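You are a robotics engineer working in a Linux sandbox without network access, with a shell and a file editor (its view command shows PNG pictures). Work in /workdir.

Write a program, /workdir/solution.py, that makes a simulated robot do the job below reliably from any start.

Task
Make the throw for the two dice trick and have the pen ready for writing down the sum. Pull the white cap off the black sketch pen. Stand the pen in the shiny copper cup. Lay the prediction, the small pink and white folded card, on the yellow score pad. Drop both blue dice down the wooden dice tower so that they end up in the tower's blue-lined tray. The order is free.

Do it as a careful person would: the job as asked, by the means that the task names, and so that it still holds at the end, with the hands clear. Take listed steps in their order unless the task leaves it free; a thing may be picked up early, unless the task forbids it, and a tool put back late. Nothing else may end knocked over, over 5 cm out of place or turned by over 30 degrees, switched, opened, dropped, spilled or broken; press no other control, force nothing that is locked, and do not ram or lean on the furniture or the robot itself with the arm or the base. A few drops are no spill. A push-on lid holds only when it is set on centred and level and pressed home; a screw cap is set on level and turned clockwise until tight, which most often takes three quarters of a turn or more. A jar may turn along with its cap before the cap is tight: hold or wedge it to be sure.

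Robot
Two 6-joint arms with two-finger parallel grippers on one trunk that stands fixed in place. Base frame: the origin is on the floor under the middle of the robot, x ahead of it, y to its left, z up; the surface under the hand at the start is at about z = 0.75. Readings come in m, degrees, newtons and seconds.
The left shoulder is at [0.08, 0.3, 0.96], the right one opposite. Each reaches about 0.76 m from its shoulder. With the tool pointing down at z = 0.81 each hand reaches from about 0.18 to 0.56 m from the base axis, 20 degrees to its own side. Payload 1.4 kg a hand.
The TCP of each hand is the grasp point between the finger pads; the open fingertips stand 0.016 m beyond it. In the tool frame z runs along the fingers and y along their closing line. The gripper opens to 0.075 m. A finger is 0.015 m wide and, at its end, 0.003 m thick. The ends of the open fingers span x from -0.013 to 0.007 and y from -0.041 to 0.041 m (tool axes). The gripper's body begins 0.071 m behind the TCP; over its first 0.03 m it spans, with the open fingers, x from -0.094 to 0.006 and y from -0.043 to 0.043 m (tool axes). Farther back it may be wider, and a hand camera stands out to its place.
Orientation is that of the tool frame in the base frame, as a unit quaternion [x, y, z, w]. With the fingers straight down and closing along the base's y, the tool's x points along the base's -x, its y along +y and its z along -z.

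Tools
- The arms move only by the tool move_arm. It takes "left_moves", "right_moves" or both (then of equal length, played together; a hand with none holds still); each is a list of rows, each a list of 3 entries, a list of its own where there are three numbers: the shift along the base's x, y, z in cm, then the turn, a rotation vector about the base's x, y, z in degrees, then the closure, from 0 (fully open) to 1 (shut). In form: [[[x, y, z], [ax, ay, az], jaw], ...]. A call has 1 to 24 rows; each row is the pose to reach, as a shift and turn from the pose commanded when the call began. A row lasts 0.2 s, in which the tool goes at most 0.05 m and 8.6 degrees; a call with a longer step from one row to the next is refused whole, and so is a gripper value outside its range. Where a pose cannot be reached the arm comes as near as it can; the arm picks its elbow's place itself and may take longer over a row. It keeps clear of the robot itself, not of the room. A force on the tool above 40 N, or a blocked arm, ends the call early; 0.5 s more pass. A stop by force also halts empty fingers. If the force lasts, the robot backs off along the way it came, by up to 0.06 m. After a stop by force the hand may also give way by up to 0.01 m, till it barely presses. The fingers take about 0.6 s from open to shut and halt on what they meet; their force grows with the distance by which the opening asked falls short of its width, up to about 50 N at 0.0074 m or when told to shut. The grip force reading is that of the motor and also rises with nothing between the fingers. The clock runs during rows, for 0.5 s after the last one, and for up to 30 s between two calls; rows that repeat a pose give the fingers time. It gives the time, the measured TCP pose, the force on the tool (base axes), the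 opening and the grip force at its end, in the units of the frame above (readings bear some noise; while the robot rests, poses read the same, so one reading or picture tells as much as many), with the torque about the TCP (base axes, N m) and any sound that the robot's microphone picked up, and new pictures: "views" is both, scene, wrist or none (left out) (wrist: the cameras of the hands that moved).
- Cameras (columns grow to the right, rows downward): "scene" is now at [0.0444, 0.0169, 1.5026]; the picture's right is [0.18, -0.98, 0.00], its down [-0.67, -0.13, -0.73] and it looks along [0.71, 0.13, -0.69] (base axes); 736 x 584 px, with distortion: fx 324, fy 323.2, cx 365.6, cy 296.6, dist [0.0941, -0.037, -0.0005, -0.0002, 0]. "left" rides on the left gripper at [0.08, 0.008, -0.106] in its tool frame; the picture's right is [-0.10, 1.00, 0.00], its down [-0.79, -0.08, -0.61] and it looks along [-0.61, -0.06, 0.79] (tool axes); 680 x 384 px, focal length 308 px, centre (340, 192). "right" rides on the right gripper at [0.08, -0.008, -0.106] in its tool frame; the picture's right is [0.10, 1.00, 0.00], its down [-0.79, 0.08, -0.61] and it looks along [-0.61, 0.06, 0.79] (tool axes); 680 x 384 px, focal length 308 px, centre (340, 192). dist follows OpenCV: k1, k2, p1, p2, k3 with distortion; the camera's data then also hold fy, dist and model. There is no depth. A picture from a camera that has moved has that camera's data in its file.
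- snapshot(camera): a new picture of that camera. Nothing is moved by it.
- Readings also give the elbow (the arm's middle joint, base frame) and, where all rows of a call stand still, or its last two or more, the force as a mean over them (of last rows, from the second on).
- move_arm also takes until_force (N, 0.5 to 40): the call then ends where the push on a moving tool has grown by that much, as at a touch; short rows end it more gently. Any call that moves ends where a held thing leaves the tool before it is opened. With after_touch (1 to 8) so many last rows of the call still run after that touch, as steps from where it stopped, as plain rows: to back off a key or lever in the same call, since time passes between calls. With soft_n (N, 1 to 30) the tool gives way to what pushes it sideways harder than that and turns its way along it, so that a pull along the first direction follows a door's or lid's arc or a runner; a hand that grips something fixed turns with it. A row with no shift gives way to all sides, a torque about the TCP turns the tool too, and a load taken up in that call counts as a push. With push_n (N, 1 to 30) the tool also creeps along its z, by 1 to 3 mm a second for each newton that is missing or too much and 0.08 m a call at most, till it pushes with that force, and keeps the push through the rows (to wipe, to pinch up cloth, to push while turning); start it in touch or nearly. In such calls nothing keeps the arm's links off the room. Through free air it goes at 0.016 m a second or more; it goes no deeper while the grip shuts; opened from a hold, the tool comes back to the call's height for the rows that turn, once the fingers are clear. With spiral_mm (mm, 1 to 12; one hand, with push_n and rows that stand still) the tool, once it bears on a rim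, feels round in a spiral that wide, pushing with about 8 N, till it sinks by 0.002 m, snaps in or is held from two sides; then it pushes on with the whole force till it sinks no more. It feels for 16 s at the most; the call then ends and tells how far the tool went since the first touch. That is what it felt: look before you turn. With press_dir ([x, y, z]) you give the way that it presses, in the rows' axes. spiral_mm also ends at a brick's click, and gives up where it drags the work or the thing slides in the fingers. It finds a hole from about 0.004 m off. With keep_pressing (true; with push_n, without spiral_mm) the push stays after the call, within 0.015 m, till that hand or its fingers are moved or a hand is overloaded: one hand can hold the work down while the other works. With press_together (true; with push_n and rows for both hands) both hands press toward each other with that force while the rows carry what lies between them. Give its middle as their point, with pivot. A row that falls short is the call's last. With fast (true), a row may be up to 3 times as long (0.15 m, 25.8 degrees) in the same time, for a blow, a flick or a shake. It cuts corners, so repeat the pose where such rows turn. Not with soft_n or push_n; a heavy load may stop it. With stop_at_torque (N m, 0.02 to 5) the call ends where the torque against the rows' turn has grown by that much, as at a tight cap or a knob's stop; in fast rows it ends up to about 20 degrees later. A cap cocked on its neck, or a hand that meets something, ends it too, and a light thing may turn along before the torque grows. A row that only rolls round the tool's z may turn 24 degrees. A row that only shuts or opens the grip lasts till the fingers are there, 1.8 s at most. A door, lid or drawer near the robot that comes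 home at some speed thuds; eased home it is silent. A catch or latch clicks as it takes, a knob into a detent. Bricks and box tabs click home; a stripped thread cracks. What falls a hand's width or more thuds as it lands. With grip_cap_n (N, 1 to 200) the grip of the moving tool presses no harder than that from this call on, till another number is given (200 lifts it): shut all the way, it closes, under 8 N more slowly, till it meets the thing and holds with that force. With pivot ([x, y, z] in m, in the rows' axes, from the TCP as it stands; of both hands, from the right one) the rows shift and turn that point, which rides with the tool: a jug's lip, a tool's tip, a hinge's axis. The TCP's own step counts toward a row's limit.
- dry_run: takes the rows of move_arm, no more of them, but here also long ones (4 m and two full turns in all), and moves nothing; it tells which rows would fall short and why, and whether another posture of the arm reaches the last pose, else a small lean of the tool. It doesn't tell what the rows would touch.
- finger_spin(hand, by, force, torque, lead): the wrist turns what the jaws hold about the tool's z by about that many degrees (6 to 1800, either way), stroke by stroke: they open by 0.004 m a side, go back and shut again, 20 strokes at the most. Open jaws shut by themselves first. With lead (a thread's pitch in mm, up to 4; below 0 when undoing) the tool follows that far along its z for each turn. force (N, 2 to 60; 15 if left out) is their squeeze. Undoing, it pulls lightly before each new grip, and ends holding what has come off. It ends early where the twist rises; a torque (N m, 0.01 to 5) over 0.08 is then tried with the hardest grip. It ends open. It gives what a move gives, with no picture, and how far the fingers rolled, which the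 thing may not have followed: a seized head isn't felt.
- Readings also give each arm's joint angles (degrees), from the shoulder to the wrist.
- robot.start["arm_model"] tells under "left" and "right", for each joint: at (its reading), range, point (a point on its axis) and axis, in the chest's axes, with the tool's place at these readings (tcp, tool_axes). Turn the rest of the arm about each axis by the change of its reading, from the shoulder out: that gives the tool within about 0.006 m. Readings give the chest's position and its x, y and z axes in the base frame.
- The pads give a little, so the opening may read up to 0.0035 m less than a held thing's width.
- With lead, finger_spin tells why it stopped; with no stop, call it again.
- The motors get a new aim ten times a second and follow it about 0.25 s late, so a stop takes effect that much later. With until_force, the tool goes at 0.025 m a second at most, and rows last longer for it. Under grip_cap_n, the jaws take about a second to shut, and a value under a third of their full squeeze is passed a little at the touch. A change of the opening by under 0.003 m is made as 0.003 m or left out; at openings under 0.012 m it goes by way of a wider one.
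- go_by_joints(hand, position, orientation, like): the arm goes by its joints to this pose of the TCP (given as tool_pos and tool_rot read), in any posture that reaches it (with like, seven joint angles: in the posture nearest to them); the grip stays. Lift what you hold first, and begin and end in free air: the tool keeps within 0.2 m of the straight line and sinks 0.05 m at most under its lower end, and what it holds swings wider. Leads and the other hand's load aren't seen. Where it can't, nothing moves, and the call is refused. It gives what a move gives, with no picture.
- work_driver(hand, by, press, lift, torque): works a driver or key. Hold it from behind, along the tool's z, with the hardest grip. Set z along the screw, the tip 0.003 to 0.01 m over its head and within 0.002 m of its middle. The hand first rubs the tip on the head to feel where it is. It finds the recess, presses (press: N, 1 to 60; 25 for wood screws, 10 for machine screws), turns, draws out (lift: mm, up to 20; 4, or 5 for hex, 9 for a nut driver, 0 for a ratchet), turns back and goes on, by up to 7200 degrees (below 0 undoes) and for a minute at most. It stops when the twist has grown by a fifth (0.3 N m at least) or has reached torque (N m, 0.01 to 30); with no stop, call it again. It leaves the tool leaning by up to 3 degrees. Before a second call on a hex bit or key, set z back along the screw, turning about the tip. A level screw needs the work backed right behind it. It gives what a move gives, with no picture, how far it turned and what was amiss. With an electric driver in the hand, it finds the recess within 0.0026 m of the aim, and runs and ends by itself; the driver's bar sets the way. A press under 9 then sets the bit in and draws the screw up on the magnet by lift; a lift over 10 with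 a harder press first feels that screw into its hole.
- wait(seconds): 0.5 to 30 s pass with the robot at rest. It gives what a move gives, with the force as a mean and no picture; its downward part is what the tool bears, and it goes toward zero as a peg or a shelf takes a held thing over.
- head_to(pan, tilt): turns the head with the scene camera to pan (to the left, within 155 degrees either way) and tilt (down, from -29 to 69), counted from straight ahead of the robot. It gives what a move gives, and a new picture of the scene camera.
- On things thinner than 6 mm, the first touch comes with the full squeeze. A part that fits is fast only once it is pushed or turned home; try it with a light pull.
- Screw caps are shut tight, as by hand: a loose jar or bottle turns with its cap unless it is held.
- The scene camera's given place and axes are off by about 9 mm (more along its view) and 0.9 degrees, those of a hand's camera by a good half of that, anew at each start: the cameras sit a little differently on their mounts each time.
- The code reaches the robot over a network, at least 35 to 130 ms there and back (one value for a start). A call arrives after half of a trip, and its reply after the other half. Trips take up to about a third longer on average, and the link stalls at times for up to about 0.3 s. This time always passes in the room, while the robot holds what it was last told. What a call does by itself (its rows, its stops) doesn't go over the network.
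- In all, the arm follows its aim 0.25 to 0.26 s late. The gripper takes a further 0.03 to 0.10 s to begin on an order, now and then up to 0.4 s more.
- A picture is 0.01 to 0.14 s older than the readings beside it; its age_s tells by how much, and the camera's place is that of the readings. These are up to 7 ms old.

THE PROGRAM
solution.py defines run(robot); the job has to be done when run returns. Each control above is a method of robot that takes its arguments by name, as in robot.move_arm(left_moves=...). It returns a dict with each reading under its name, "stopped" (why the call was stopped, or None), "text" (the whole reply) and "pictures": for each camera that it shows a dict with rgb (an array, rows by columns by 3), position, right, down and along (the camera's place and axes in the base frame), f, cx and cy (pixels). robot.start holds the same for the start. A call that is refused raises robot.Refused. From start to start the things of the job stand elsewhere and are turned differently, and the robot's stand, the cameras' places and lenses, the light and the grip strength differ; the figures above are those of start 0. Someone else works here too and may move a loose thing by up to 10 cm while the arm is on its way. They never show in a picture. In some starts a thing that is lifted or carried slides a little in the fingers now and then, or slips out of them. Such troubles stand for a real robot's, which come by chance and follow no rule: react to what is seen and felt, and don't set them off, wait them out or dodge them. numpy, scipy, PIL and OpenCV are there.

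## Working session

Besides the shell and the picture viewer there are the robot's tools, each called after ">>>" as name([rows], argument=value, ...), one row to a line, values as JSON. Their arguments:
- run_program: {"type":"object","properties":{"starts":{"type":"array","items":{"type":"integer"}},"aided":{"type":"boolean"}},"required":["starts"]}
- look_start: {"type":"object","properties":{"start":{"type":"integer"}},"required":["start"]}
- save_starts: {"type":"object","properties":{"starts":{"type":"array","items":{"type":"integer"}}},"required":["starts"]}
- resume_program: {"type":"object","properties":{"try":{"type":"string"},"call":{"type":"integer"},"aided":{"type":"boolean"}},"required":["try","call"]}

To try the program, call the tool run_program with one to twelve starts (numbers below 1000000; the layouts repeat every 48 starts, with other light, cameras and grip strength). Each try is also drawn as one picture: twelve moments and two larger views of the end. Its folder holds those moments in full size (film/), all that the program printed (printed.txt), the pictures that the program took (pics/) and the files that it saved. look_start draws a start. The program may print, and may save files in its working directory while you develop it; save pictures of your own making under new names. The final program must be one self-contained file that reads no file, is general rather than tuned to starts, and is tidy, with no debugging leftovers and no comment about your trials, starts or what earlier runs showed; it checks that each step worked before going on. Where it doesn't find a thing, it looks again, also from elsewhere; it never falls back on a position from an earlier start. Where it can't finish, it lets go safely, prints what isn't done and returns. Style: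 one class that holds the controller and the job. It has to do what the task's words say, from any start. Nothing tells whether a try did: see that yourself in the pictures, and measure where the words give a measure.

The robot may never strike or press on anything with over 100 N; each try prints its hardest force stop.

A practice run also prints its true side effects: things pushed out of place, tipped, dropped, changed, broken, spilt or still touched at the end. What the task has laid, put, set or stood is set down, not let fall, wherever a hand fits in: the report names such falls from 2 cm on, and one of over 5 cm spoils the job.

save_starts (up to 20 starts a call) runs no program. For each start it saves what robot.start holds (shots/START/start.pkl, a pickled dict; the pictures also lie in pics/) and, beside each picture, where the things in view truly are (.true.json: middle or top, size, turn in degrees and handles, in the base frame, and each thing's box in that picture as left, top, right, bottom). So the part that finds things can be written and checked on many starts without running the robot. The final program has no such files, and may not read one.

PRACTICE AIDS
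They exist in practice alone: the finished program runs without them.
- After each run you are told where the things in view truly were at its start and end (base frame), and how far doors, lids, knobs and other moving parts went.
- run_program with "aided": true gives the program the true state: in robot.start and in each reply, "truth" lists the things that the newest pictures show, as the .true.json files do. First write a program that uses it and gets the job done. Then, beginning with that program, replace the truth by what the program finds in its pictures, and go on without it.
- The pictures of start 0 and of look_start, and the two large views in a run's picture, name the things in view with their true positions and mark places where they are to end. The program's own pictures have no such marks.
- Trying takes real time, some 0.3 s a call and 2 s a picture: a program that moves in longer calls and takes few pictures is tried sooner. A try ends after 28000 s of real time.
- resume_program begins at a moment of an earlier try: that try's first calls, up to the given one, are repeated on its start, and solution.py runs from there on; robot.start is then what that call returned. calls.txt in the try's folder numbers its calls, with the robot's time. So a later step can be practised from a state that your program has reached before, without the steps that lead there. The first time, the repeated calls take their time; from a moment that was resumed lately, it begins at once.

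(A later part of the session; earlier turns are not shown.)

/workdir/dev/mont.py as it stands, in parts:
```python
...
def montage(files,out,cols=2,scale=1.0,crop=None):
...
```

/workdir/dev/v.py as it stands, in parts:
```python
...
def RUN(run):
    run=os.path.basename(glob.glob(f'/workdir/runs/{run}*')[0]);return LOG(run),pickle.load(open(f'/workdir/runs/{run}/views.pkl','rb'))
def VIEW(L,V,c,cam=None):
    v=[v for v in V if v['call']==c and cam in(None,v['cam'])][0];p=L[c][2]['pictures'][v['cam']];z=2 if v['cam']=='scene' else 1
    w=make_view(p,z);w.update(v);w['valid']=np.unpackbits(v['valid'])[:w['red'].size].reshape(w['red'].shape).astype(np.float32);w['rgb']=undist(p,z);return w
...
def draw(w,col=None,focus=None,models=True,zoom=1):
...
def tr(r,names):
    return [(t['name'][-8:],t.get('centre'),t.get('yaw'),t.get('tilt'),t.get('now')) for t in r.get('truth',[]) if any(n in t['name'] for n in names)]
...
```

```bash
cd /workdir; cat src/g_skills.py src/z_run.py
```

```text
    # ------------------------------------------------------------------------ picking and placing

    def plan_pick(self, name, place, grasps, onward, hands=HANDS):
        """The hand and grasp that take a thing most easily and suit what follows, or None."""
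        options = []
        for hand in hands:
            clearance = self.clearance_test(hand, opening_for(name), NO_LOAD, [name], low=True)
            options += [(cost + self.random.uniform(0, 0.4 * self.setbacks) +
                         hardship(hand, chain(place, grasp), clearance, HOVER), hand, grasp) for cost, grasp in grasps]
        lowest, plan = np.inf, None
        for cost, hand, grasp in sorted(options, key=first):
            if cost < lowest and (total := cost + onward(hand, grasp)[0]) < lowest:
                lowest, plan = total, (hand, grasp)
        return plan

    def inspect(self, name):
        """Takes a close look at a thing and returns the views."""
        point = middle_of(name, self.places[name])
        for hand in sorted(HANDS, key=lambda hand: range_from(hand, point)):
            if self.go_to_see(hand, point):
                return self.watch(hand, name, turns=range(0, kind_of(name).period, 90)) or self.doubt(name)
        return []

    def confirm(self, target, point, view, test):
        """Tells whether a test holds for the head's view or, failing that, for a close look at a point of a target."""
        if target not in self.places:
            return False
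        if test(view):
            return True
        point = placed(self.places[target], point)
        hand = nearer_hand(point)
        if not self.go_to_see(hand, point):
            return False
        view = self.look(hand)
        self.locate(target, [view])
        return test(view)

    def close_on(self, hand, name, pose):
        """Comes down the last bit onto a pose, shuts the fingers and checks what they hold."""
        self.glide(hand, pose, 0.25)
        least, most = HELD_WIDTHS[name.split()[-1]]
        if not least <= self.grip(hand, 0.0) <= most:
            self.grip(hand, opening_for(name))
            self.glide(hand, raised(pose, HOVER))
            raise RuntimeError(f"the {hand} hand missed the {name}")

    def pick_up(self, name, grasps, hand, grasp):
        planned = chain(self.places[name], grasp)
        self.grip(hand, opening_for(name))
        self.travel(hand, raised(planned, HOVER))
        self.watch(hand, name)
        poses = [(cost, chain(self.places[name], other)) for cost, other in grasps if abs(other[1][2, 2] - grasp[1][2, 2]) < 0.01]
        options = [(cost + turn / 15, pose) for cost, pose in poses
                   if (turn := length(turn_between(planned[1], pose[1]))) < 25 and length(pose[0] - planned[0]) < 0.025]
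        pose = self.easiest(hand, options, self.clearance_test(hand, without=[name], low=True, spare=-MARGIN), 0.03)[1]
        if pose is None:
            raise RuntimeError(f"the {name} has been moved")
        self.glide(hand, raised(pose, 0.04))
        self.glide(hand, raised(pose, 0.015), settle=True)
        if not self.has_stayed(hand, name):
            raise RuntimeError(f"the {name} has been moved")
        self.close_on(hand, name, pose)
        self.held[hand] = name, chain(undo(self.places.pop(name)), pose)
        self.glide(hand, raised(pose, HOVER))

    def check_hold(self, hand):
        """The name of what a hand holds; raises where it has slipped out."""
        if not self.holds(hand):
            raise RuntimeError(f"the {self.held[hand][0]} has slipped out of the {hand} hand")
        return self.held[hand][0]

    def plan_put(self, hand, name, grasp, places, without=()):
        """Of (cost, place) options for a held thing, the easiest: its cost and the pose of the TCP."""
        clearance = self.clearance_test(hand, opening_for(name), load_spheres(name, grasp), [name, *without], low=True,
                                        partner=HANDS[hand == "left"] in self.held)
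        return self.easiest(hand, [(cost, chain(place, grasp)) for cost, place in places], clearance)

    def release(self, hand, pose, rise=HOVER):
        """Lowers the held thing till the TCP has a pose, lets go of it and backs off upward."""
        self.glide(hand, pose, 0.25)
        name = self.check_hold(hand)
        self.places[name] = self.in_hand(hand)
        del self.held[hand]
        self.grip(hand, opening_for(name))
        self.glide(hand, raised(pose, rise))

    def free_places(self, name, near, headings):
        """Costs and places on the bare table for a thing, the nearer to a point the cheaper."""
        size = np.ptp(np.vstack(kind_of(name).body), axis=0).max() / 2
        spots = map_points(np.argwhere((self.room > size + 0.025)[::12, ::12]) * 12)
        spots = sorted(spots, key=lambda spot: length(spot[:2] - near[:2]))[:60]
        return [(12 * length(spot[:2] - near[:2]) + ramp(self.room[map_cells(spot)][0], size + 0.07, size),
                 lying(spot - rot_z(heading) @ kind_of(name).mark.mean(axis=0), heading))
                for spot in spots for heading in headings]

    def set_down(self, hand, places):
        """Sets the held thing down at the easiest of (cost, place) options, as low as the hand can get."""
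        poses = (self.plan_put(hand, *self.held[hand], [(cost, raised(place, rise)) for cost, place in places])[1]
                 for rise in (0.001, 0.004, 0.01, 0.018))
        pose = next((pose for pose in poses if pose is not None), None)
        if pose is None:
            raise RuntimeError(f"the {hand} hand finds no room for the {self.held[hand][0]}")
        self.travel(hand, raised(pose, HOVER))
        self.look(hand)
        self.glide(hand, raised(pose, 0.015), settle=True)
        self.release(hand, pose)

    def shift(self, name, grasps, headings, is_handy):
        """Moves a thing to a free place from where the job can be done with it."""
        places = []
        for cost, place in sorted(self.free_places(name, np.array([0.4, 0.0]), headings), key=first)[:150]:
            if len(places) < 12 and is_handy(place):
                places.append((cost, place))
        plan = self.plan_pick(name, self.places[name], grasps, lambda hand, grasp: self.plan_put(hand, name, grasp, places))
        if plan is not None:
            self.pick_up(name, grasps, *plan)
            self.set_down(plan[0], places)
        return plan is not None

    def bring_to(self, hand, target, plan, rise=HOVER):
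        """Carries the held thing over a target, which a look from there confirms; returns the pose to release it."""
        for _ in range(4):
            pose, before = plan()[1], middle_of(target, self.places[target])
            if pose is None:
                break
            self.travel(hand, raised(pose, rise))
            self.watch(hand, target)
            moved = middle_of(target, self.places[target]) - before
            if length(moved) < 0.015:
                pose = pose[0] + moved, pose[1]
                self.glide(hand, raised(pose, rise), settle=True)
                self.glide(hand, raised(pose, 0.012), settle=True)
                if self.has_stayed(hand, target):
                    return pose
                self.glide(hand, raised(pose, rise))
        raise RuntimeError(f"the {hand} hand can't get to the {target}")

    # ------------------------------------------------------------------------ the dice

    def plan_drop(self, hand):
        mouth = placed(self.places["tower"], np.array([0.0, TOP_BAFFLE, SHAFT_HEIGHT + 0.02]))
        options = [(abs(swing) / 40 + abs(tilt - 50) / 40, (mouth - axes @ PINCH, axes))
                   for swing, tilt in product((0, -20, 20, -40, 40), range(20, 91, 10))
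                   for axes in [tool_axes(bearing_from(hand, mouth) + swing, tilt)]]
        return self.easiest(hand, options, self.clearance_test(hand, 0.04, NO_LOAD), 0.02)

    def plan_rake(self, hand, name, stroke):
        top = placed(self.places[name], DIE * UP)
        clearance = self.clearance_test(hand, 0.0, without=[name], low=True)
        options = []
        for swing, tilt, roll in product(range(-50, 51, 10), range(47, 75, 3), (90, -90)):
            heading = bearing_from(hand, top) + swing
            axes = tool_axes(heading, tilt, roll)
            pose = top + rot_z(heading) @ RAKE_TIP - axes @ FINGERTIP.mean(axis=0), axes
            options.append((tilt / 30 + abs(swing) / 20 + hardship(hand, drawn_back(pose, stroke), clearance, 0.04), pose))
        return self.easiest(hand, options, clearance, 0.03)

    def rake(self, name):
        """Draws a die that is out of reach nearer, with the shut fingers on its top."""
        top = placed(self.places[name], DIE * UP)
        _, pose, hand, stroke = min(((cost - 50 * stroke, pose, hand, stroke) for hand, stroke in product(HANDS, STROKES)
                                     for cost, pose in [self.plan_rake(hand, name, stroke)]), key=first)
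        if pose is None:
            raise RuntimeError(f"no hand reaches the {name}")
        self.grip(hand, 0.0)
        self.travel(hand, raised(pose, 0.03))
        self.watch(hand, name)
        moved = placed(self.places[name], DIE * UP) - top
        if length(moved) > 0.015:
            raise RuntimeError(f"the {name} has been moved")
        start = pose[0] + moved, pose[1]
        end = drawn_back(start, stroke)
        self.glide(hand, raised(start, 0.018), settle=True)
        for station in (start, end, raised(end, 0.04)):
            self.glide(hand, station, 0.25)

    def throw_die(self):
        self.need("tower")
        if not any(name in self.places for name in DICE):
            self.need(DICE[0])
        name = min((name for name in DICE if name in self.places), key=lambda name: self.places[name][0][0])
        self.inspect(name)
        drops = {hand: self.plan_drop(hand) for hand in HANDS}

        def plan(place):
            return self.plan_pick(name, place, DIE_GRASPS, lambda hand, _: drops[hand])

        if (found := plan(self.places[name])) is None:
            if not self.shift(name, DIE_GRASPS, range(0, 360, 30), plan):
                self.rake(name)
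            return
        hand = found[0]
        self.pick_up(name, DIE_GRASPS, *found)
        self.glide(hand, self.bring_to(hand, "tower", lambda: self.plan_drop(hand), 0.02))
        self.check_hold(hand)
        del self.held[hand]
        self.grip(hand, 0.04)
        self.delivered["tower"] += 1
        self.robot.wait(seconds=1.5)

    def count_dice(self, view):
        """How many dice a view shows in the tray."""
        tray = paint(np.zeros_like(view["valid"]), view, [placed(self.places["tower"], LINING)], 1, 6)
        view = {**view, "valid": view["valid"] * tray * (colour(view, "blue") > 0.5)}
        for count in range(len(DICE)):
            quality, place = max(find("throw", [view], self.work_area, 2), key=first, default=(0, None))
            if quality < KINDS["throw"].least:
                return count
            paint(view["valid"], view, body_of("throw", place), 0, 3)
        return len(DICE)

    def dice_are_thrown(self, view):
        return (self.delivered["tower"] >= len(DICE) and not any(name in self.places for name in DICE) and
                self.confirm("tower", LINING.mean(axis=0), view, lambda view: self.count_dice(view) == len(DICE)))

    # ------------------------------------------------------------------------ the card

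    def plan_laying(self, hand, grasp):
        pad = self.places["pad"][0]
        inward = rot_z(bearing_from(hand, pad))[:, 0]
        level = TABLE + PAD_HEIGHT + 0.002
        places = [(80 * short, lying(pad - short * inward, heading, level))
                  for short in (0.0, 0.01, 0.02) for heading in range(0, 360, 15)]
        return self.plan_put(hand, "card", grasp, places, ["pad"])

    def lay_card(self):
        self.need("pad", "card")
        self.inspect("card")

        def plan(place):
            return self.plan_pick("card", place, CARD_GRASPS, self.plan_laying)

        if (found := plan(self.places["card"])) is None:
            if not self.shift("card", CARD_GRASPS, range(0, 360, 45), plan):
                raise RuntimeError("no hand can take the card")
            return
        hand = found[0]
        self.pick_up("card", CARD_GRASPS, *found)
        self.release(hand, self.bring_to(hand, "pad", lambda: self.plan_laying(hand, self.held[hand][1])))
        self.delivered["pad"] += 1

    def share_covered(self, view):
        """The share of the pad's middle that doesn't have the yellow of its paper."""
        middle = placed(self.places["pad"], block(np.array(PAD_HALF) - 0.014, PAD_HEIGHT, PAD_HEIGHT))
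        middle = paint(np.zeros_like(view["valid"]), view, [middle], 1) * view["valid"] > 0
        if middle.sum() < 100:
            return 0.0
        yellow, light = (view["warm"] - view["red"])[middle], view["light"][middle]
        return float(((yellow < np.median(yellow) - 0.1) | ((yellow < 0.1) & (light < 0.88 * np.median(light)))).mean())

    def card_is_laid(self, view):
        return self.delivered["pad"] > 0 and self.confirm("pad", PAD_HEIGHT * UP, view, lambda view: self.share_covered(view) > 0.08)

    # ------------------------------------------------------------------------ the pen

    def plan_meeting(self, name, grasp):
        """Where the right hand best holds the pen out to the left one: the cost and the pose of its TCP."""
        clearance = self.clearance_test("left", opening_for(name), NO_LOAD, [name])
        pulled = CAP_GRASP[0] + [PULLS[0], 0, 0], CAP_GRASP[1]
        options = []
        for x, y, height, heading in product((0.33, 0.37, 0.41), (-0.08, -0.03), (0.05, 0.085, 0.12), (90, 70, 110)):
            place = lying((x, y), heading, TABLE + height)
            cost = 20 * height + abs(heading - 90) / 40 + 10 * abs(x - 0.37) + ramp(self.room[map_cells(place[0])][0], 0.08, 0)
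            cost += sum(hardship("left", chain(place, other), clearance, 0.04) for other in (pulled, TIP_GRASP))
            options.append((cost, chain(place, grasp)))
        return self.easiest("right", options, self.clearance_test("right", 0.01, load_spheres(name, grasp), [name]), 0.04)

    def take_from_right(self, name, grasp):
        """The left hand grips a part of the pen that the right one holds out."""
        self.grip("left", opening_for(name))
        self.travel("left", raised(chain(self.in_hand("right"), grasp), 0.04))
        self.look("left")
        self.look_ahead()
        pose = chain(self.in_hand("right"), grasp)
        self.glide("left", raised(pose, 0.015), settle=True)
        self.close_on("left", name, pose)
        return pose

    def pull_cap(self, home):
        """The left hand pulls the cap off the pen in the right one and sets it down near a point."""
        position, axes = self.take_from_right("cap", CAP_GRASP)
        along = self.in_hand("right")[1][:, 0]

        def are_apart():
            return (self.pose("left")[0] - chain(self.in_hand("right"), CAP_GRASP)[0]) @ along > CAP_LENGTH + 0.01

        self.capped = False
        self.held = {"left": ("cap", chain(undo(CAP_SEAT), CAP_GRASP)), "right": ("barrel", self.held["right"][1])}
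        for pull in PULLS:
            if all(map(self.holds, HANDS)) and not are_apart():
                with suppress(RuntimeError):
                    self.glide("left", (position + pull * along, axes), 0.2)
        if not self.holds("right"):
            self.held["left"] = "pen", CAP_GRASP
        elif not are_apart():
            del self.held["left"]
        if not (all(map(self.holds, HANDS)) and are_apart()):
            raise RuntimeError("the cap hasn't come off in the hand")
        self.set_down("left", self.free_places("cap", home, range(0, 360, 20)))

    def find_pen(self):
        """Takes a close look at the pen, sees whether it wears its cap and returns its name."""
        name = "pen" if self.capped else "barrel"
        self.need("cup", name)
        views = self.inspect(name)
        if views and not self.capped:
            place = self.places[name]
            place = fit_place("pen", views, middle_of(name, place), heading_of(place[1][:, 0]) + np.array([0, 180]))[1]
            if likeness("cap", chain(place, CAP_SEAT), views) > 0.4:
                self.capped, name = True, "pen"
                self.places = {other: self.places[other] for other in self.places if other not in ("barrel", "cap")}
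                self.note(name, place)
        return name

    def plan_standing(self, grasp):
        floor = placed(self.places["cup"], (CUP_FLOOR + 0.008) * UP)
        options = [(abs(lean) / 10, chain((floor - CAP_RADIUS * axes[:, 2], axes), grasp))
                   for heading, lean in product(range(0, 360, 20), (0, 8, -8)) for axes in [rot_z(heading) @ rot_y(lean - 90)]]
        return self.easiest("left", options, self.clearance_test("left", 0.02, NO_LOAD), CUP_HEIGHT + 0.015)

    def stand_pen(self):
        name = self.find_pen()
        home = placed(self.places[name], CAP_ON.mean(axis=0))

        def plan(place):
            return self.plan_pick(name, place, BUTT_GRASPS, lambda *_: (0.0, None), ["right"])

        if (found := plan(self.places[name])) is None:
            if not self.shift(name, PEN_GRASPS, (90, 60), plan):
                raise RuntimeError("no hand can take the pen")
            return
        self.pick_up(name, BUTT_GRASPS, *found)
        pose = self.plan_meeting(*self.held["right"])[1]
        if pose is None:
            raise RuntimeError("the hands have no room to meet")
        self.travel("right", pose)
        self.look("right")
        if self.capped:
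            self.pull_cap(home)
        self.take_from_right("barrel", TIP_GRASP)
        self.held = {"left": ("barrel", TIP_GRASP)}
        self.grip("right", opening_for("barrel"))
        position, axes = self.pose("right")
        self.glide("right", (position - 0.07 * self.in_hand("left")[1][:, 0] + 0.04 * UP, axes))
        rise = CUP_HEIGHT + 0.015
        self.release("left", self.bring_to("left", "cup", lambda: self.plan_standing(TIP_GRASP), rise), rise)
        del self.places["barrel"]
        self.delivered["cup"] += 1

    def standing_likeness(self, view):
        """How well the best of the ways in which a pen can stand or lean in the cup fits a view."""
        rim = project(view, placed(self.places["cup"], ring(CUP_RIM, CUP_HEIGHT))).astype(np.int32)
        view = {**view, "colours": {"dull": cv2.polylines(colour(view, "dull") * view["valid"], [rim], True, 0, 8)},
                "valid": np.ones_like(view["valid"])}

        def fit(heading, out, lean):
            axes = rot_z(heading) @ rot_y(lean - 90)
            at_rim = placed(self.places["cup"], CUP_HEIGHT * UP) + out * rot_z(heading)[:, 0] - CAP_RADIUS * axes[:, 2]
            return match(evidence(view, [placed((at_rim, axes), rod(-0.04, 0.03, PEN_RADIUS))], "dull"))

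        stances = [(0.002, 0), (0.006, 0), (0.012, 0)] + [(CUP_RIM - PEN_RADIUS, lean) for lean in (14, 24, 34)]
        return max(climb(lambda stance: fit(*stance), (heading, *stance), (4, 0.003, 4), 2)[0] for heading, stance in
                   sorted(product(range(0, 360, 6), stances), key=lambda stance: -fit(stance[0], *stance[1]))[:3])

    def pen_is_stood(self, view):
        return self.delivered["cup"] > 0 and self.confirm("cup", CUP_HEIGHT * UP, view, lambda view: self.standing_likeness(view) > 0.4)

    # ------------------------------------------------------------------------ the job

    def clear_up(self):
        """Frees the hands from wherever a step was broken off, and sets down what they hold."""
        self.reading = self.robot.wait(seconds=1.0)
        self.held = {hand: held for hand, held in self.held.items() if self.holds(hand)}
        for hand in HANDS:
            if hand not in self.held and self.closure[hand] > 0.9:
                self.grip(hand, 0.04)
            pose = self.pose(hand)
            if pose[0][2] < TABLE + HOVER + 0.02 and solve(hand, *raised(pose, 0.04)) is not None:
                self.glide(hand, raised(pose, 0.04))
        for hand, (name, _) in list(self.held.items()):
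            self.set_down(hand, self.free_places(name, np.array([0.42, 0.05 * SIDE[hand]]), range(0, 360, 30)))

    def attempt(self, action):
        """Tells whether an action ran to its end; where it didn't, says why."""
        try:
            action()
        except (RuntimeError, self.robot.Refused) as trouble:
            print("Setback:", trouble)
            self.setbacks += 1
            return False
        return True

    def recover(self):
        if not any(self.attempt(self.clear_up) for _ in range(3)):
            for hand in list(self.held):
                del self.held[hand]
                self.grip(hand, FULL_OPENING)

    def advance(self):
        """Checks the parts of the job in turn and works on the first open one that isn't given up."""
        view = self.survey()
        for part, (is_done, step) in self.parts.items():
            self.part, self.setbacks = part, self.past_setbacks[part]
            self.done[part] = is_done(view)
            if not self.done[part] and self.setbacks < MOST_SETBACKS:
                return step()
        self.part = None

    def run(self):
        if not self.attempt(self.prepare):
            self.recover()
        for _ in range(MOST_STEPS):
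            if not self.attempt(self.advance):
                self.recover()
            elif self.part is None:
                break
            self.past_setbacks[self.part] = self.setbacks
        for hand in HANDS:
            self.attempt(lambda: self.park(hand))
        for part in self.parts:
            print("Done:" if self.done.get(part) else "NOT done:", part)


def run(robot):
    DiceTrick(robot).run()
```

```bash
cd /workdir; cat dev/exp10.py; cat dev/exp8.py; cat dev/build.sh; cat dev/v.py; cat dev/ed.py; cat dev/lg.sh; ls dev runs; df -h /workdir | tail -1
```

```text
_bounds = bounds
def bounds(name, place):
    if name != 'tower': return _bounds(name, place)
    B = lambda c, h: (placed(place, np.array(c)), place[1], np.array(h), 0.0)
    M = SHAFT_MIDDLE
    if TRAY_MODE: return [B((0, M, .115), (.044, .044, .113)), B((.056, 0, .012), (.0, .135, .013)), B((-.056, 0, .012), (.0, .135, .013)), B((0, -.135, .012), (.056, .0, .013))]
    return [B((0, M, .09), (.046, .046, .09)), _bounds(name, place)[1]] + [B((s*.044, M, .114), (.002, .046, .114)) for s in (1, -1)] + [B((0, M+s*.044, .114), (.046, .002, .114)) for s in (1, -1)]
TRAY_MODE = False
GR = [((wrap(h, 90) / 25) ** 2 + t / 60, pinch((0, 0, DIE / 2), h, t, 0.005)) for h in range(0, 360, 15) for t in (0, 15, 30, 42, 52, 62) if h % 90 != 45]
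def run(robot):
    global TRAY_MODE
    raw = robot; d = DiceTrick(robot); F = open('drops.txt', 'w'); rng = np.random.default_rng(start_no() + SEED)
    T = [t for t in robot.start['truth'] if 'tower' in t['name']][0]; TP = undo(lying(T['centre'], T['yaw']))
    dice = lambda r: [(placed(TP, np.array(t['centre'])), t['yaw']) for t in r.get('truth', []) if 'blue die' in t['name']]
    state = dict(n=0, last=None)
    def drop(h):
        for _ in range(8):
            x, y, z = CONDS[rng.integers(len(CONDS))]
            mouth = placed(d.places['tower'], np.array([x, y, z]) / 1e3)
            opts = [(abs(sw)/40 + abs(t-45)/40, (mouth - ax @ PINCH, ax)) for sw, t in product((0, -20, 20, -40, 40), range(20, 91, 10)) for ax in [tool_axes(bearing_from(h, mouth) + sw, t)]]
            pose = d.easiest(h, opts, d.clearance_test(h, .028, NO_LOAD, spare=-.003), .06 if z < 240 else .02)[1]
            if pose is not None: break
        else: raise StopIteration
        up = .27 - z/1e3
        d.travel(h, raised(pose, up)); d.look(h); d.glide(h, raised(pose, .012), settle=True); d.glide(h, pose, .25)
        at = max(dice(d.reading), key=lambda p: p[0][2])[0]; old = [p for p, _ in dice(d.reading) if p[2] < .15]
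        del d.held[h]; d.closure[h] = .62
        p, a = forward(h, d.aim[h]); d.send(h, [inverse(h, p + .002*UP, a)]); r = d.reading; tr = []; snd = 0
        for i in range(26):
            new = [q for q in dice(r) if all(length(q[0]-o) > .012 for o in old)] or dice(r)[:1]
            if new: tr.append([r.get('time'), *(new[0][0]*1e3).round().astype(int).tolist()])
            snd += r.get('text', '').count('thud')
            r = raw.dry_run(**{h + '_moves': [[[0, 0, 0], [0, 0, 0], .62]]})
        d.glide(h, raised(pose, up)); snd += d.reading['text'].count('thud')
        end = max(dice(d.reading), key=lambda q: min([length(q[0]-o) for o in old] + [9]))
        F.write(json.dumps(dict(cond=(x, y, z), at=(at*1e3).round().tolist(), tr=tr, end=(end[0]*1e3).round().tolist(), thud=snd)) + '\n'); F.flush()
        state['n'] += 1; state['last'] = end
    def from_tray(q):
        global TRAY_MODE
        loc = (np.r_[q[0][:2], .006], rot_z(q[1]) @ TP[1])
        if abs(loc[0][0]) > .06 or abs(loc[0][1]) > .14: return False
        TRAY_MODE = True; OPENINGS['die'] = 0.032
        try:
            plan = d.plan_pick('first die', chain(d.places['tower'], loc), GR, lambda h, _: (0, 0), ['right'])
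            if plan is None: return False
            h, g = plan; d.grip(h, .032); pose = chain(chain(d.places['tower'], loc), g)
            TRAY_MODE = False; d.travel(h, raised(pose, .06)); v = d.look(h)
            p = chain(d.places['tower'], loc); fit = fit_place('die', [{**v, 'colours': {'blue': colour(v, 'spotted')}}], p[0], [heading_of(p[1][:, 0])], p[0][2])
            pose = chain(p, g)
            d.glide(h, raised(pose, .03), settle=True); d.close_on(h, 'first die', pose)
            d.held[h] = 'first die', g; d.glide(h, raised(pose, .06))
        finally: TRAY_MODE = False; OPENINGS['die'] = 0.05
        drop(h); return True
    def go():
        last, state['last'] = state['last'], None
        if last is not None and from_tray(last): return
        d.survey(); r = raw.snapshot(camera='scene')
        if any(from_tray(q) for q in sorted(dice(r), key=lambda q: rng.random())): return
        for name in DICE:
            if name in d.places and (plan := d.plan_pick(name, d.places[name], DIE_GRASPS, lambda h, _: (0, 0), ['right'])):
                d.inspect(name); d.pick_up(name, DIE_GRASPS, *plan); drop(plan[0]); return
        raise StopIteration
    try:
        d.prepare(); d.survey()
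        for step in range(NMAX):
            with contextlib.redirect_stdout(F):
                if not d.attempt(go): d.recover()
            if d.setbacks > 6: break
            F.flush()
    except StopIteration: pass
    except Exception: print(traceback.format_exc()[-600:])
    print(state['n'], 'drops'); raw.head_to(pan=150, tilt=-25)
import contextlib
CONDS = [(0, y, z) for y in (55, 79, 103) for z in (250, 218)]; SEED = 0; NMAX = 5
def run(robot):
    robot = Rec(robot); LOGF = open('dev.txt', 'w')
    d = DiceTrick(robot); instrument(d, robot, LOGF)
    try:
        d.run()
        LOGF.write('FINAL LOOKS\n')
        for n, p, t in (('tower', LINING.mean(axis=0), d.count_dice), ('pad', PAD_HEIGHT*UP, d.share_covered), ('cup', CUP_HEIGHT*UP, d.standing_likeness)):
            d.confirm(n, p, None, lambda v: v is not None and t(v))
        for h in HANDS: d.park(h)
    except Exception:
        LOGF.write(traceback.format_exc()); print(traceback.format_exc()[-300:])
    finally:
        robot.save(); LOGF.close()
#!/bin/bash
# usage: build.sh [extra dev files]; concatenates the sources
cd /workdir; cat src/[a-y]_*.py > /tmp/core.py
if [ $# -eq 0 ]; then cat /tmp/core.py src/z_run.py > solution.py; else cat /tmp/core.py dev/rec.py "$@" > solution.py; fi
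python3 -m py_compile solution.py
"""usage: v.py run call[:colour[:thing]] ... ; shows pictures with models; importable"""
exec(open('/workdir/dev/load.py').read().split('RUNS=')[0]);exec('def undist'+open('/workdir/dev/load.py').read().split('def undist')[1])
def RUN(run):
    run=os.path.basename(glob.glob(f'/workdir/runs/{run}*')[0]);return LOG(run),pickle.load(open(f'/workdir/runs/{run}/views.pkl','rb'))
def VIEW(L,V,c,cam=None):
    v=[v for v in V if v['call']==c and cam in(None,v['cam'])][0];p=L[c][2]['pictures'][v['cam']];z=2 if v['cam']=='scene' else 1
    w=make_view(p,z);w.update(v);w['valid']=np.unpackbits(v['valid'])[:w['red'].size].reshape(w['red'].shape).astype(np.float32);w['rgb']=undist(p,z);return w
def things(w):
    return {**w['places'],**{n:chain(w['poses'][h],undo(g)) for h,(n,g) in w['held'].items()}}
def draw(w,col=None,focus=None,models=True,zoom=1):
    im=bgr(w) if not col else cv2.cvtColor((np.clip(colour(w,col),0,1)*255).astype(np.uint8),cv2.COLOR_GRAY2BGR)
    im=cv2.resize(im,None,fx=zoom,fy=zoom,interpolation=cv2.INTER_CUBIC)
    if models:
        cv2.drawContours(im,cv2.findContours(cv2.resize(w['valid'],None,fx=zoom,fy=zoom).astype(np.uint8),cv2.RETR_LIST,cv2.CHAIN_APPROX_SIMPLE)[0],-1,(255,128,0),1)
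        for n,p in things(w).items():
            for so in body_of(n,p):
                if ((so-w['at'])@w['axes'][2]).min()>0.01: cv2.polylines(im,[cv2.convexHull(((project(w,so)+.5)*zoom).astype(np.int32))],True,(0,255,0),1)
    if focus or w['cam']=='scene':
        c=project(w,middle_of(focus,things(w)[focus]) if focus else np.array([.5,.05,.78]));im=crop(im,c*zoom,680,384)
    cv2.putText(im,f"{w['call']} {w['cam']}",(5,15),0,.5,(0,255,255));return im
def tr(r,names):
    return [(t['name'][-8:],t.get('centre'),t.get('yaw'),t.get('tilt'),t.get('now')) for t in r.get('truth',[]) if any(n in t['name'] for n in names)]
if __name__=='__main__':
    L,V=RUN(sys.argv[1]);ims=[]
    for a in sys.argv[2:]:
        a=(a.split(':')+['','',''])[:4];ims.append(draw(VIEW(L,V,int(a[0])),a[1].strip('-'),a[2].replace('_',' '),a[1]!='-',float(a[3] or 1)))
    montage(ims,'view/a.png',2)
def sub(f,a,b,n=1):
    s=open(f).read(); assert s.count(a)>=1,(f,a); open(f,'w').write(s.replace(a,b,n))
def swap(f,a,b,new):
    s=open(f).read();i=s.index(a);j=s.index(b,i+1) if b else len(s);open(f,'w').write(s[:i]+new+s[j:])
A,B,C,D,E,F,G=['/workdir/src/'+x for x in 'a_head.py b_geom.py c_vision.py d_things.py e_core.py f_motion.py g_skills.py'.split()]
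#!/bin/bash
# usage: lg.sh run from_pattern [n] ; the trace without the surveys' details
f=$(ls -d /workdir/runs/$1*/dev.txt | head -1)
awk -v p="$2" 'index($0,p){on=1} on' $f | awk '/> survey/{s=1; print; next} s&&/^  (locate|glide|travel)/{next} {s=0; print}' | grep -v "plan_pick.*#[0-9]* 0.[0-9]s$" | sed 's/ play .*\] #/ #/; s/ [0-9.]*s$//' | cut -c1-140 | head -${3:-80}
dev:
__pycache__
build.sh
camerr.py
ed.py
exp1.py
exp10.py
exp2.py
exp3.py
exp4.py
exp5.py
exp6.py
exp7.py
exp8.py
exp9.py
exp_base.py
featt.py
fing.pkl
fing0.py
fit0.py
fit1.py
kin.py
lg.sh
load.py
mk.sh
mock.py
mont.py
reach.py
rec.py
reg0.py
summ.py
t_count.py
t_cup.py
t_drop.py
t_find.py
t_fing.py
t_pad.py
t_plan.py
t_slide.py
util.py
v.py

runs:
002_start0
003_start1
004_start0
005_start0
005_start1
005_start18
005_start8
009_start1
010_start1
011_start1
012_start2
012_start3
013_start0
013_start11
013_start12
013_start13
013_start4
013_start5
013_start7
013_start9
014_start3
015_start3
016_start1
016_start4
017_start0
017_start13
017_start18
017_start52
018_start0
018_start13
018_start18
018_start52
019_start11
019_start12
019_start16
019_start2
019_start3
019_start53
019_start57
019_start7
020_start16001
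020_start203635
020_start24824
020_start3710
020_start432058
020_start4849
020_start720015
020_start96150
021_start105
021_start13
021_start154
021_start203635
021_start291
021_start60
022_start105
022_start53
/dev/vda        252G  5.5G   76G   7% /
```

```bash
cd /workdir; cat dev/rec.py; cat dev/t_cup.py; dev/lg.sh 020_start24824 "lay_card" 60
```

```text
import pickle, sys, time, json, traceback
np.set_printoptions(precision=4, suppress=True, linewidth=200)
class Rec:
    """dev: records all calls"""
    def __init__(s, robot):
        s._r = robot; s.wall = []; s.start = robot.start; s.Refused = robot.Refused; s.log = [('start', {}, robot.start)]
    def __getattr__(s, n):
        f = getattr(s._r, n)
        def g(**k):
            t0 = time.time()
            try: r = f(**k)
            except s._r.Refused as e:
                s.log.append((n, k, {'refused': str(e)})); raise
            s.log.append((n, k, r)); s.wall.append((t0, time.time())); return r
        return g
    def save(s): pickle.dump(s.wall, open('wall.pkl', 'wb')); pickle.dump(s.log, open('log.pkl', 'wb')); pickle.dump(s.__dict__.get('views'), open('views.pkl', 'wb'))
def start_no():
    import os
    return int(os.getcwd().split('start')[-1].split('_')[0])
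def instrument(d, robot, F):
    """dev: traces methods, and keeps the calibrated views"""
    import functools
    depth = [0]; robot.views = []
    def short(x):
        if isinstance(x, dict) and 'lens' in x: return f"view{x.get('call')}" + ''
        if isinstance(x, tuple) and len(x) == 2 and isinstance(x[1], np.ndarray) and x[1].shape == (3, 3):
            z = x[1][:, 2]
            return f"{(x[0]*1e3).round().astype(int).tolist()}" + (f"h{heading_of(x[1][:, 0]):.0f}" if z[2] > .99 else f"h{heading_of(x[1][:, 1])-90:.0f}t{np.degrees(np.arccos(np.clip(-z[2], -1, 1))):.0f}")
        if isinstance(x, (list, tuple)): return '[' + ','.join(map(short, x)) + ']' if len(x) < 4 else f'[{len(x)}]'
        if isinstance(x, np.ndarray): return str(x.round(3).tolist())
        if isinstance(x, float): return f'{x:.4g}'
        return '' if callable(x) or isinstance(x, range) else str(x)
    def wrapm(n):
        f = getattr(d, n)
        @functools.wraps(f)
        def g(*a, **k):
            c0 = len(robot.log); t0 = time.process_time(); depth[0] += 1
            if n in BIG: F.write(' '*depth[0] + f"> {n} {' '.join(map(short, a))} #{c0}\n")
            try: r = f(*a, **k)
            finally: depth[0] -= 1
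            ex = ''
            if n in ('hand_view', 'look_ahead') and r:
                r['call'] = len(robot.log)-1 if d.reading is not robot.start else 0
                robot.views.append(dict(call=r['call'], cam=a[0] if a else 'scene', at=r['at'], axes=r['axes'], valid=np.packbits(r['valid'] > 0), places=dict(d.places), held=dict(d.held), poses={h: d.pose(h) for h in HANDS}))
                if n == 'look_ahead': return r
                ex = f"play {d.play[a[0]].round(1).tolist()}"
            if n == 'locate': ex = (short(d.places[a[0]]) if a[0] in d.places else '-') + (f" q={likeness(a[0], d.places[a[0]], d.without_others(a[0], a[1])):.2f}" if a[0] in d.places and a[1] else '')
            if n in ('glide', 'travel'): ex = f"err {((d.pose(a[0])[0]-a[1][0])*1e3).round(1).tolist()} F {d.reading[a[0]+'_force']}"
            if n not in BIG: F.write(' '*depth[0] + f" {n} {' '.join(map(short, a))} -> {short(r) if r is not None else ''} {ex} #{len(robot.log)-1} {time.process_time()-t0:.1f}s\n"); F.flush()
            return r
        setattr(d, n, g)
    BIG = [n for n in 'survey inspect pick_up close_on release set_down shift bring_to rake throw_die lay_card stand_pen pull_cap take_from_right clear_up need find_pen'.split() if hasattr(d, n)]
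    att = d.attempt
    def attempt(action):
        def g():
            try: action()
            except Exception as e: F.write(f'TROUBLE {e} #{len(robot.log)-1}\n'); raise
        return att(g)
    d.attempt = attempt
    for n in BIG + [n for n in 'hand_view look_ahead locate glide travel grip plan_pick plan_meeting count_dice refit_held share_covered standing_likeness'.split() if hasattr(d, n)]: wrapm(n)
    d.parts = {k: tuple(getattr(d, f.__name__) for f in v) for k, v in d.parts.items()}
exec(open('/workdir/dev/v.py').read().split("if __name__")[0])
import re
for run in sys.argv[1:]:
    L,V=RUN(run);txt=open(glob.glob(f'runs/{run}*/dev.txt')[0]).read()
    class R: start=L[0][2]
    d=DiceTrick(R);T=[int(c) for c in re.findall(r'standing_likeness view(\d+)',txt)];T=T[:2]+T[-1:]
    Fs=[v['call'] for v in V if 'cup' in v['places'] and 'pad' in v['places'] and v['call']<T[0]-25 and not v['held']]
    def sc(c,f):
        w=VIEW(L,V,c);d.places=dict(w['places']);n='cup' if f==d.standing_likeness else 'pad'
        if w['cam']!='scene': d.places[n]=fit_place(n,[w],middle_of(n,d.places[n]),[heading_of(d.places[n][1][:,0])])[1]
        return f(w)
    near=lambda c,n:[v for v in V if v['call']==c][0]['cam']!='scene' and share_seen(n,(w:=VIEW(L,V,c))['places'][n],[w])>.8
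    Fc=[c for c in Fs if near(c,'cup')][:5]+Fs[-1:]+Fs[5:6]
    t0=int(re.search(r'release left.*#(\d+)',txt[txt.index('bring_to left pad'):])[1]) if 'bring_to left pad' in txt else 999
    Fp=[c for c in Fs if c<t0 and near(c,'pad')][:4]+Fs[5:7]+T[:2]
    print(run,'pen',[round(float(sc(c,d.standing_likeness)),2) for c in T],'empty',[round(float(sc(c,d.standing_likeness)),2) for c in Fc],'bare pad',[round(sc(c,d.share_covered),3) for c in Fp])
 > lay_card  #78
  > need pad card #78
  > inspect card #78
   travel left [469, 350, 894]h7t0 ->  err [-1.6, 0.1, 1.8] F [-4.4, 0.4, -0.8] #78
   hand_view left True -> view79 #79
   locate card [view79,view80]  -> True [501, 357, 750]h-119 q=0.92 #80
  > pick_up card [14] left [6, 0, 23]h-180t42 #81
   grip left 0.048 -> 0.0479  #81
   travel left [498, 352, 823]h61t42 ->  err [-2.2, -0.8, -1.2] F [3.1, 0.4, -1.6] #82
   hand_view left True -> view83 #83
   locate card [view83,view84] [0] -> False [501, 357, 750]h-119 q=0.50 #84
   glide left [498, 352, 813]h61t42 ->  err [-3.1, 0.4, -0.7] F [-1.1, -0.6, 1.1] #85
   glide left [498, 352, 788]h61t42 ->  err [-1.3, 1.1, -1.2] F [-3.3, 0.2, 0.8] #88
   hand_view left False -> view89 #89
   locate card [view89,view90] [0] -> False [501, 357, 750]h-119 q=0.17 #90
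TROUBLE the card is not where it was seen #90
 > clear_up  #91
  glide left [498, 353, 826]h61t42 ->  err [-0.7, -0.8, -2.3] F [0.3, 0.0, -1.6] #92
 > survey  #93
 count_dice view94 -> 2  #94
 > lay_card  #95
  > need pad card #95
  > inspect card #95
   travel left [471, 350, 894]h7t0 ->  err [-0.4, -0.7, 0.5] F [-5.7, -0.2, -1.0] #95
   hand_view left True -> view96 #96
   locate card [view96,view97]  -> True [502, 357, 750]h-119 q=0.92 #97
  > pick_up card [14] left [6, 0, 23]h-180t42 #98
   grip left 0.048 -> 0.0479  #98
   travel left [499, 352, 823]h62t42 ->  err [-1.9, -0.1, -1.2] F [2.9, 0.0, -1.1] #99
   hand_view left True -> view100 #100
   locate card [view100,view101] [0] -> False [502, 357, 750]h-119 q=0.53 #101
   glide left [499, 352, 813]h62t42 ->  err [-0.5, 1.7, 0.8] F [-1.4, 0.5, 2.2] #102
   glide left [499, 352, 788]h62t42 ->  err [-0.6, -0.7, -0.1] F [-0.2, 0.2, 3.1] #103
   hand_view left False -> view104 #104
   locate card [view104,view105] [0] -> False [502, 357, 750]h-119 q=0.16 #105
TROUBLE the card is not where it was seen #105
 > clear_up  #106
  glide left [499, 351, 827]h62t42 ->  err [0.2, -0.8, -0.3] F [1.4, 0.5, -1.5] #107
 > survey  #108
 count_dice view109 -> 2  #109
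 > lay_card  #110
  > need pad card #110
  > inspect card #110
   travel left [471, 351, 894]h7t0 ->  err [-0.8, 0.4, 0.3] F [-6.5, 0.3, -1.0] #110
   hand_view left True -> view111 #111
   locate card [view111,view112]  -> True [502, 357, 750]h-119 q=0.92 #112
  > pick_up card [14] left [6, 0, 23]h-180t42 #113
   grip left 0.048 -> 0.0479  #113
   travel left [499, 352, 823]h61t42 ->  err [-2.2, -0.8, -2.6] F [4.1, 0.7, -2.2] #114
   hand_view left True -> view115 #115
   locate card [view115,view116] [0] -> False [502, 357, 750]h-119 q=0.53 #116
   glide left [499, 352, 813]h61t42 ->  err [-3.6, 1.4, -1.2] F [-1.1, 0.3, 2.4] #117
   glide left [499, 352, 788]h61t42 ->  err [0.2, 0.6, 0.1] F [-4.4, 0.5, 1.4] #119
   hand_view left False -> view120 #120
   locate card [view120,view121] [0] -> False [502, 357, 750]h-119 q=0.18 #121
TROUBLE the card is not where it was seen #121
 > clear_up  #122
  glide left [499, 353, 828]h61t42 ->  err [0.5, -0.3, -2.0] F [-1.5, -0.3, -2.4] #123
 > survey  #124
 count_dice view125 -> 2  #125
```

```bash
cd /workdir; python3 dev/v.py 020_start24824 79:- 83:- 89:- 89:pale 89:gain 90:pale:card:2
```

```text
(no output)
```

View /workdir/view/a.png

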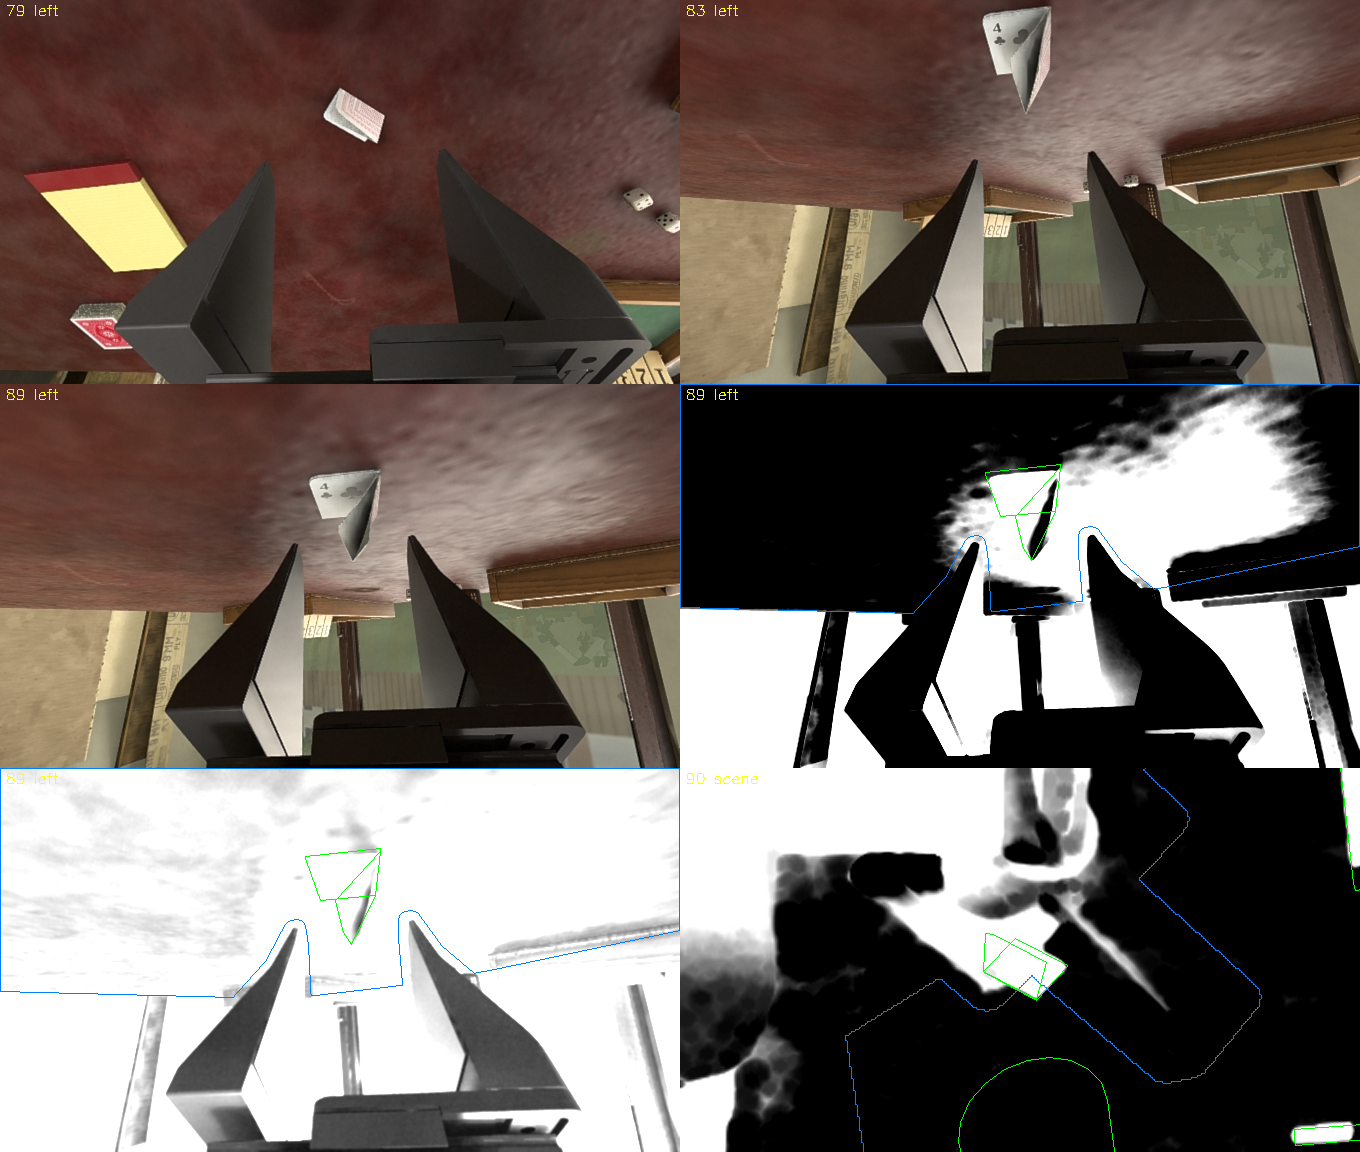

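```bash
cd /workdir; for r in 020_start96150 020_start3710; do echo == $r; dev/lg.sh $r "bring_to left cup" 45; done
```

```text
== 020_start96150
  > bring_to left cup  0.096 #153
   travel left [369, 300, 955]h-100t35 ->  err [-1.2, -0.3, -1.2] F [-1.4, 0.1, 1.2] #154
   hand_view left True -> view155 #155
   locate cap [view155,view156] -> True [424, 167, 750]h142 q=0.65 #156
   locate cup [view155,view156] [0] -> True [373, 301, 750]h0 q=0.87 #156
   glide left [372, 299, 955]h-100t35 ->  err [-0.5, -0.6, 0.3] F [1.3, -1.1, -2.0] #158
   glide left [372, 299, 871]h-100t35 ->  err [-0.9, -0.3, -0.2] F [-0.7, -0.9, 1.2] #159
   hand_view left False -> view160 #160
   locate cup [view160,view161] [0] -> True [374, 301, 750]h0 q=0.92 #161
  > release left [372, 299, 859]h-100t35 0.096 #162
   glide left [372, 299, 859]h-100t35 0.25 ->  err [-0.8, -0.3, -0.0] F [0.1, -1.0, 2.3] #162
   grip left 0.036 -> 0.0358  #163
   glide left [372, 299, 955]h-100t35 ->  err [0.1, 1.5, 0.1] F [-0.4, -0.4, -2.2] #164
 > survey  #165
 count_dice view167 -> 2  #167
 share_covered view167 -> 0.2255  #167
 standing_likeness view167 -> 0.3287872  #167
 travel left [329, 295, 966]h0t0 ->  err [-0.5, 1.1, -1.0] F [-1.9, 1.3, -1.0] #168
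 hand_view left True -> view169 #169
 locate cup [view169] -> True [374, 303, 750]h0 q=0.85 #169
 standing_likeness view169 -> 0.3318533  #169
 > stand_pen  #170
  > find_pen  #170
   > need cup barrel #170
    travel left [355, 372, 939]h-16t0 ->  err [-0.7, 0.6, 0.0] F [-3.6, -1.1, -1.3] #170
    hand_view left True -> view171 #171
    locate barrel [view171] -> False - #171
    travel left [549, 344, 916]h6t15 ->  err [2.1, -0.2, 1.7] F [0.0, 2.0, 1.2] #172
    hand_view left True -> view173 #173
    locate barrel [view173] -> False - #173
    travel left [530, 76, 881]h7t30 ->  err [-1.4, 1.0, -1.6] F [-2.8, 1.4, -1.2] #174
    hand_view left True -> view175 #175
    locate barrel [view175] -> False - #175
    travel left [382, 115, 885]h-29t0 ->  err [-2.0, -0.9, -1.2] F [5.9, -1.1, -0.8] #176
    hand_view left True -> view177 #177
    locate barrel [view177] -> False - #177
    travel right [356, -145, 872]h-4t15 ->  err [-1.0, -1.4, -2.2] F [-0.2, -0.6, 1.0] #179
    hand_view right True -> view180 #180
    locate barrel [view180] -> False - #180
    travel right [458, -107, 932]h-12t30 ->  err [-0.1, 0.2, -1.5] F [-3.5, -3.4, -1.6] #181
    hand_view right True -> view182 #182
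    locate barrel [view182] -> False - #182
    travel right [562, -502, 885]h39t30 ->  err [-0.1, -0.1, -1.3] F [-5.9, 4.0, -1.3] #183
    hand_view right True -> view184 #184
    locate barrel [view184] -> True [497, -190, 750]h-78 q=0.59 #184
== 020_start3710
  > bring_to left cup  0.096 #150
   travel left [398, 406, 955]h-240t35 ->  err [0.2, -0.6, -0.5] F [0.2, -0.3, 0.7] #153
   hand_view left True -> view154 #154
   locate cap [view154,view155] -> True [331, 200, 750]h-139 q=0.68 #155
   locate cup [view154,view155] [0] -> True [398, 404, 750]h0 q=0.88 #155
   glide left [397, 407, 955]h-240t35 ->  err [-0.2, -0.0, -1.4] F [2.5, 1.5, -0.1] #156
   glide left [397, 407, 871]h-240t35 ->  err [-0.8, 0.5, -0.3] F [0.5, 0.3, 1.4] #157
   hand_view left False -> view158 #158
   locate cup [view158,view159] [0] -> True [398, 404, 750]h0 q=0.88 #159
  > release left [397, 407, 859]h-240t35 0.096 #160
   glide left [397, 407, 859]h-240t35 0.25 ->  err [-0.6, -1.1, 0.6] F [-0.9, 0.8, 1.8] #160
   grip left 0.036 -> 0.0359  #161
   glide left [397, 407, 955]h-240t35 ->  err [0.2, -0.5, -0.6] F [1.0, 0.3, -2.3] #162
 > survey  #163
 count_dice view164 -> 2  #164
 share_covered view164 -> 0.1842  #164
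 standing_likeness view164 -> 0.18455823  #164
 travel left [365, 382, 963]h16t0 ->  err [-0.7, 0.6, -1.1] F [-6.1, 0.2, -3.3] #165
 hand_view left True -> view166 #166
 locate cup [view166] -> True [399, 403, 750]h0 q=0.87 #166
 standing_likeness view166 -> 0.35429725  #166
 > stand_pen  #167
  > find_pen  #167
   > need cup barrel #167
    travel left [317, 335, 915]h9t15 ->  err [-0.3, -0.1, 0.7] F [3.2, 1.6, 0.5] #167
    hand_view left True -> view168 #168
    locate barrel [view168] -> True [452, 465, 750]h44 q=0.60 #168
   > inspect barrel #169
    travel left [434, 531, 874]h-24t15 ->  err [-0.1, -0.8, 0.2] F [0.2, -0.1, 0.9] #169
    hand_view left True -> view170 #170
    locate barrel [view170,view171]  -> False [452, 465, 750]h44 q=0.00 #171
TROUBLE the barrel is not where it was seen #171
 > clear_up  #172
 > survey  #173
 count_dice view174 -> 2  #174
 share_covered view174 -> 0.1887  #174
 standing_likeness view174 -> 0.25198755  #174
 travel left [365, 382, 963]h16t0 ->  err [-0.5, 0.4, 0.4] F [-4.0, -0.1, -1.4] #175
 hand_view left True -> view176 #176
 locate cup [view176] -> True [399, 403, 750]h0 q=0.87 #176
 standing_likeness view176 -> 0.3082452  #176
 > stand_pen  #177
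  > find_pen  #177
   > need cup barrel #177
    travel left [470, 531, 887]h-49t0 ->  err [0.3, -0.6, 1.0] F [-6.9, -3.8, -0.9] #177
```

```bash
cd /workdir; cat > /tmp/p.py <<'E'
exec(open('/workdir/dev/v.py').read().split("if __name__")[0])
ims=[]
for run,cs in (('020_start96150',(167,169)),('020_start3710',(164,166))):
    L,V=RUN(run)
    for c in cs:
        w=VIEW(L,V,c)
        z=2.0 if w['cam']=='scene' else 1.5
        ims+= [draw(w,None,'cup',False,z),draw(w,'dull','cup',True,z)]
    print(tr(L[cs[0]][2],['pen','cup']))
montage(ims,'view/a.png',2)
E
python3 /tmp/p.py
```

```text
[('etch pen', [0.368, 0.334, 0.815], -101.0, 22, None), ('pper cup', None, 179.0, None, None), ('ring cup', [0.372, 0.309, 0.79], 179.0, 0, None)]
[('etch pen', [0.392, 0.426, 0.816], 124.0, 21, None), ('pper cup', None, 20.0, None, None), ('ring cup', [0.397, 0.401, 0.79], 20.0, 0, None), ('pen cap', [0.331, 0.199, 0.755], 134.0, 92, None)]
```

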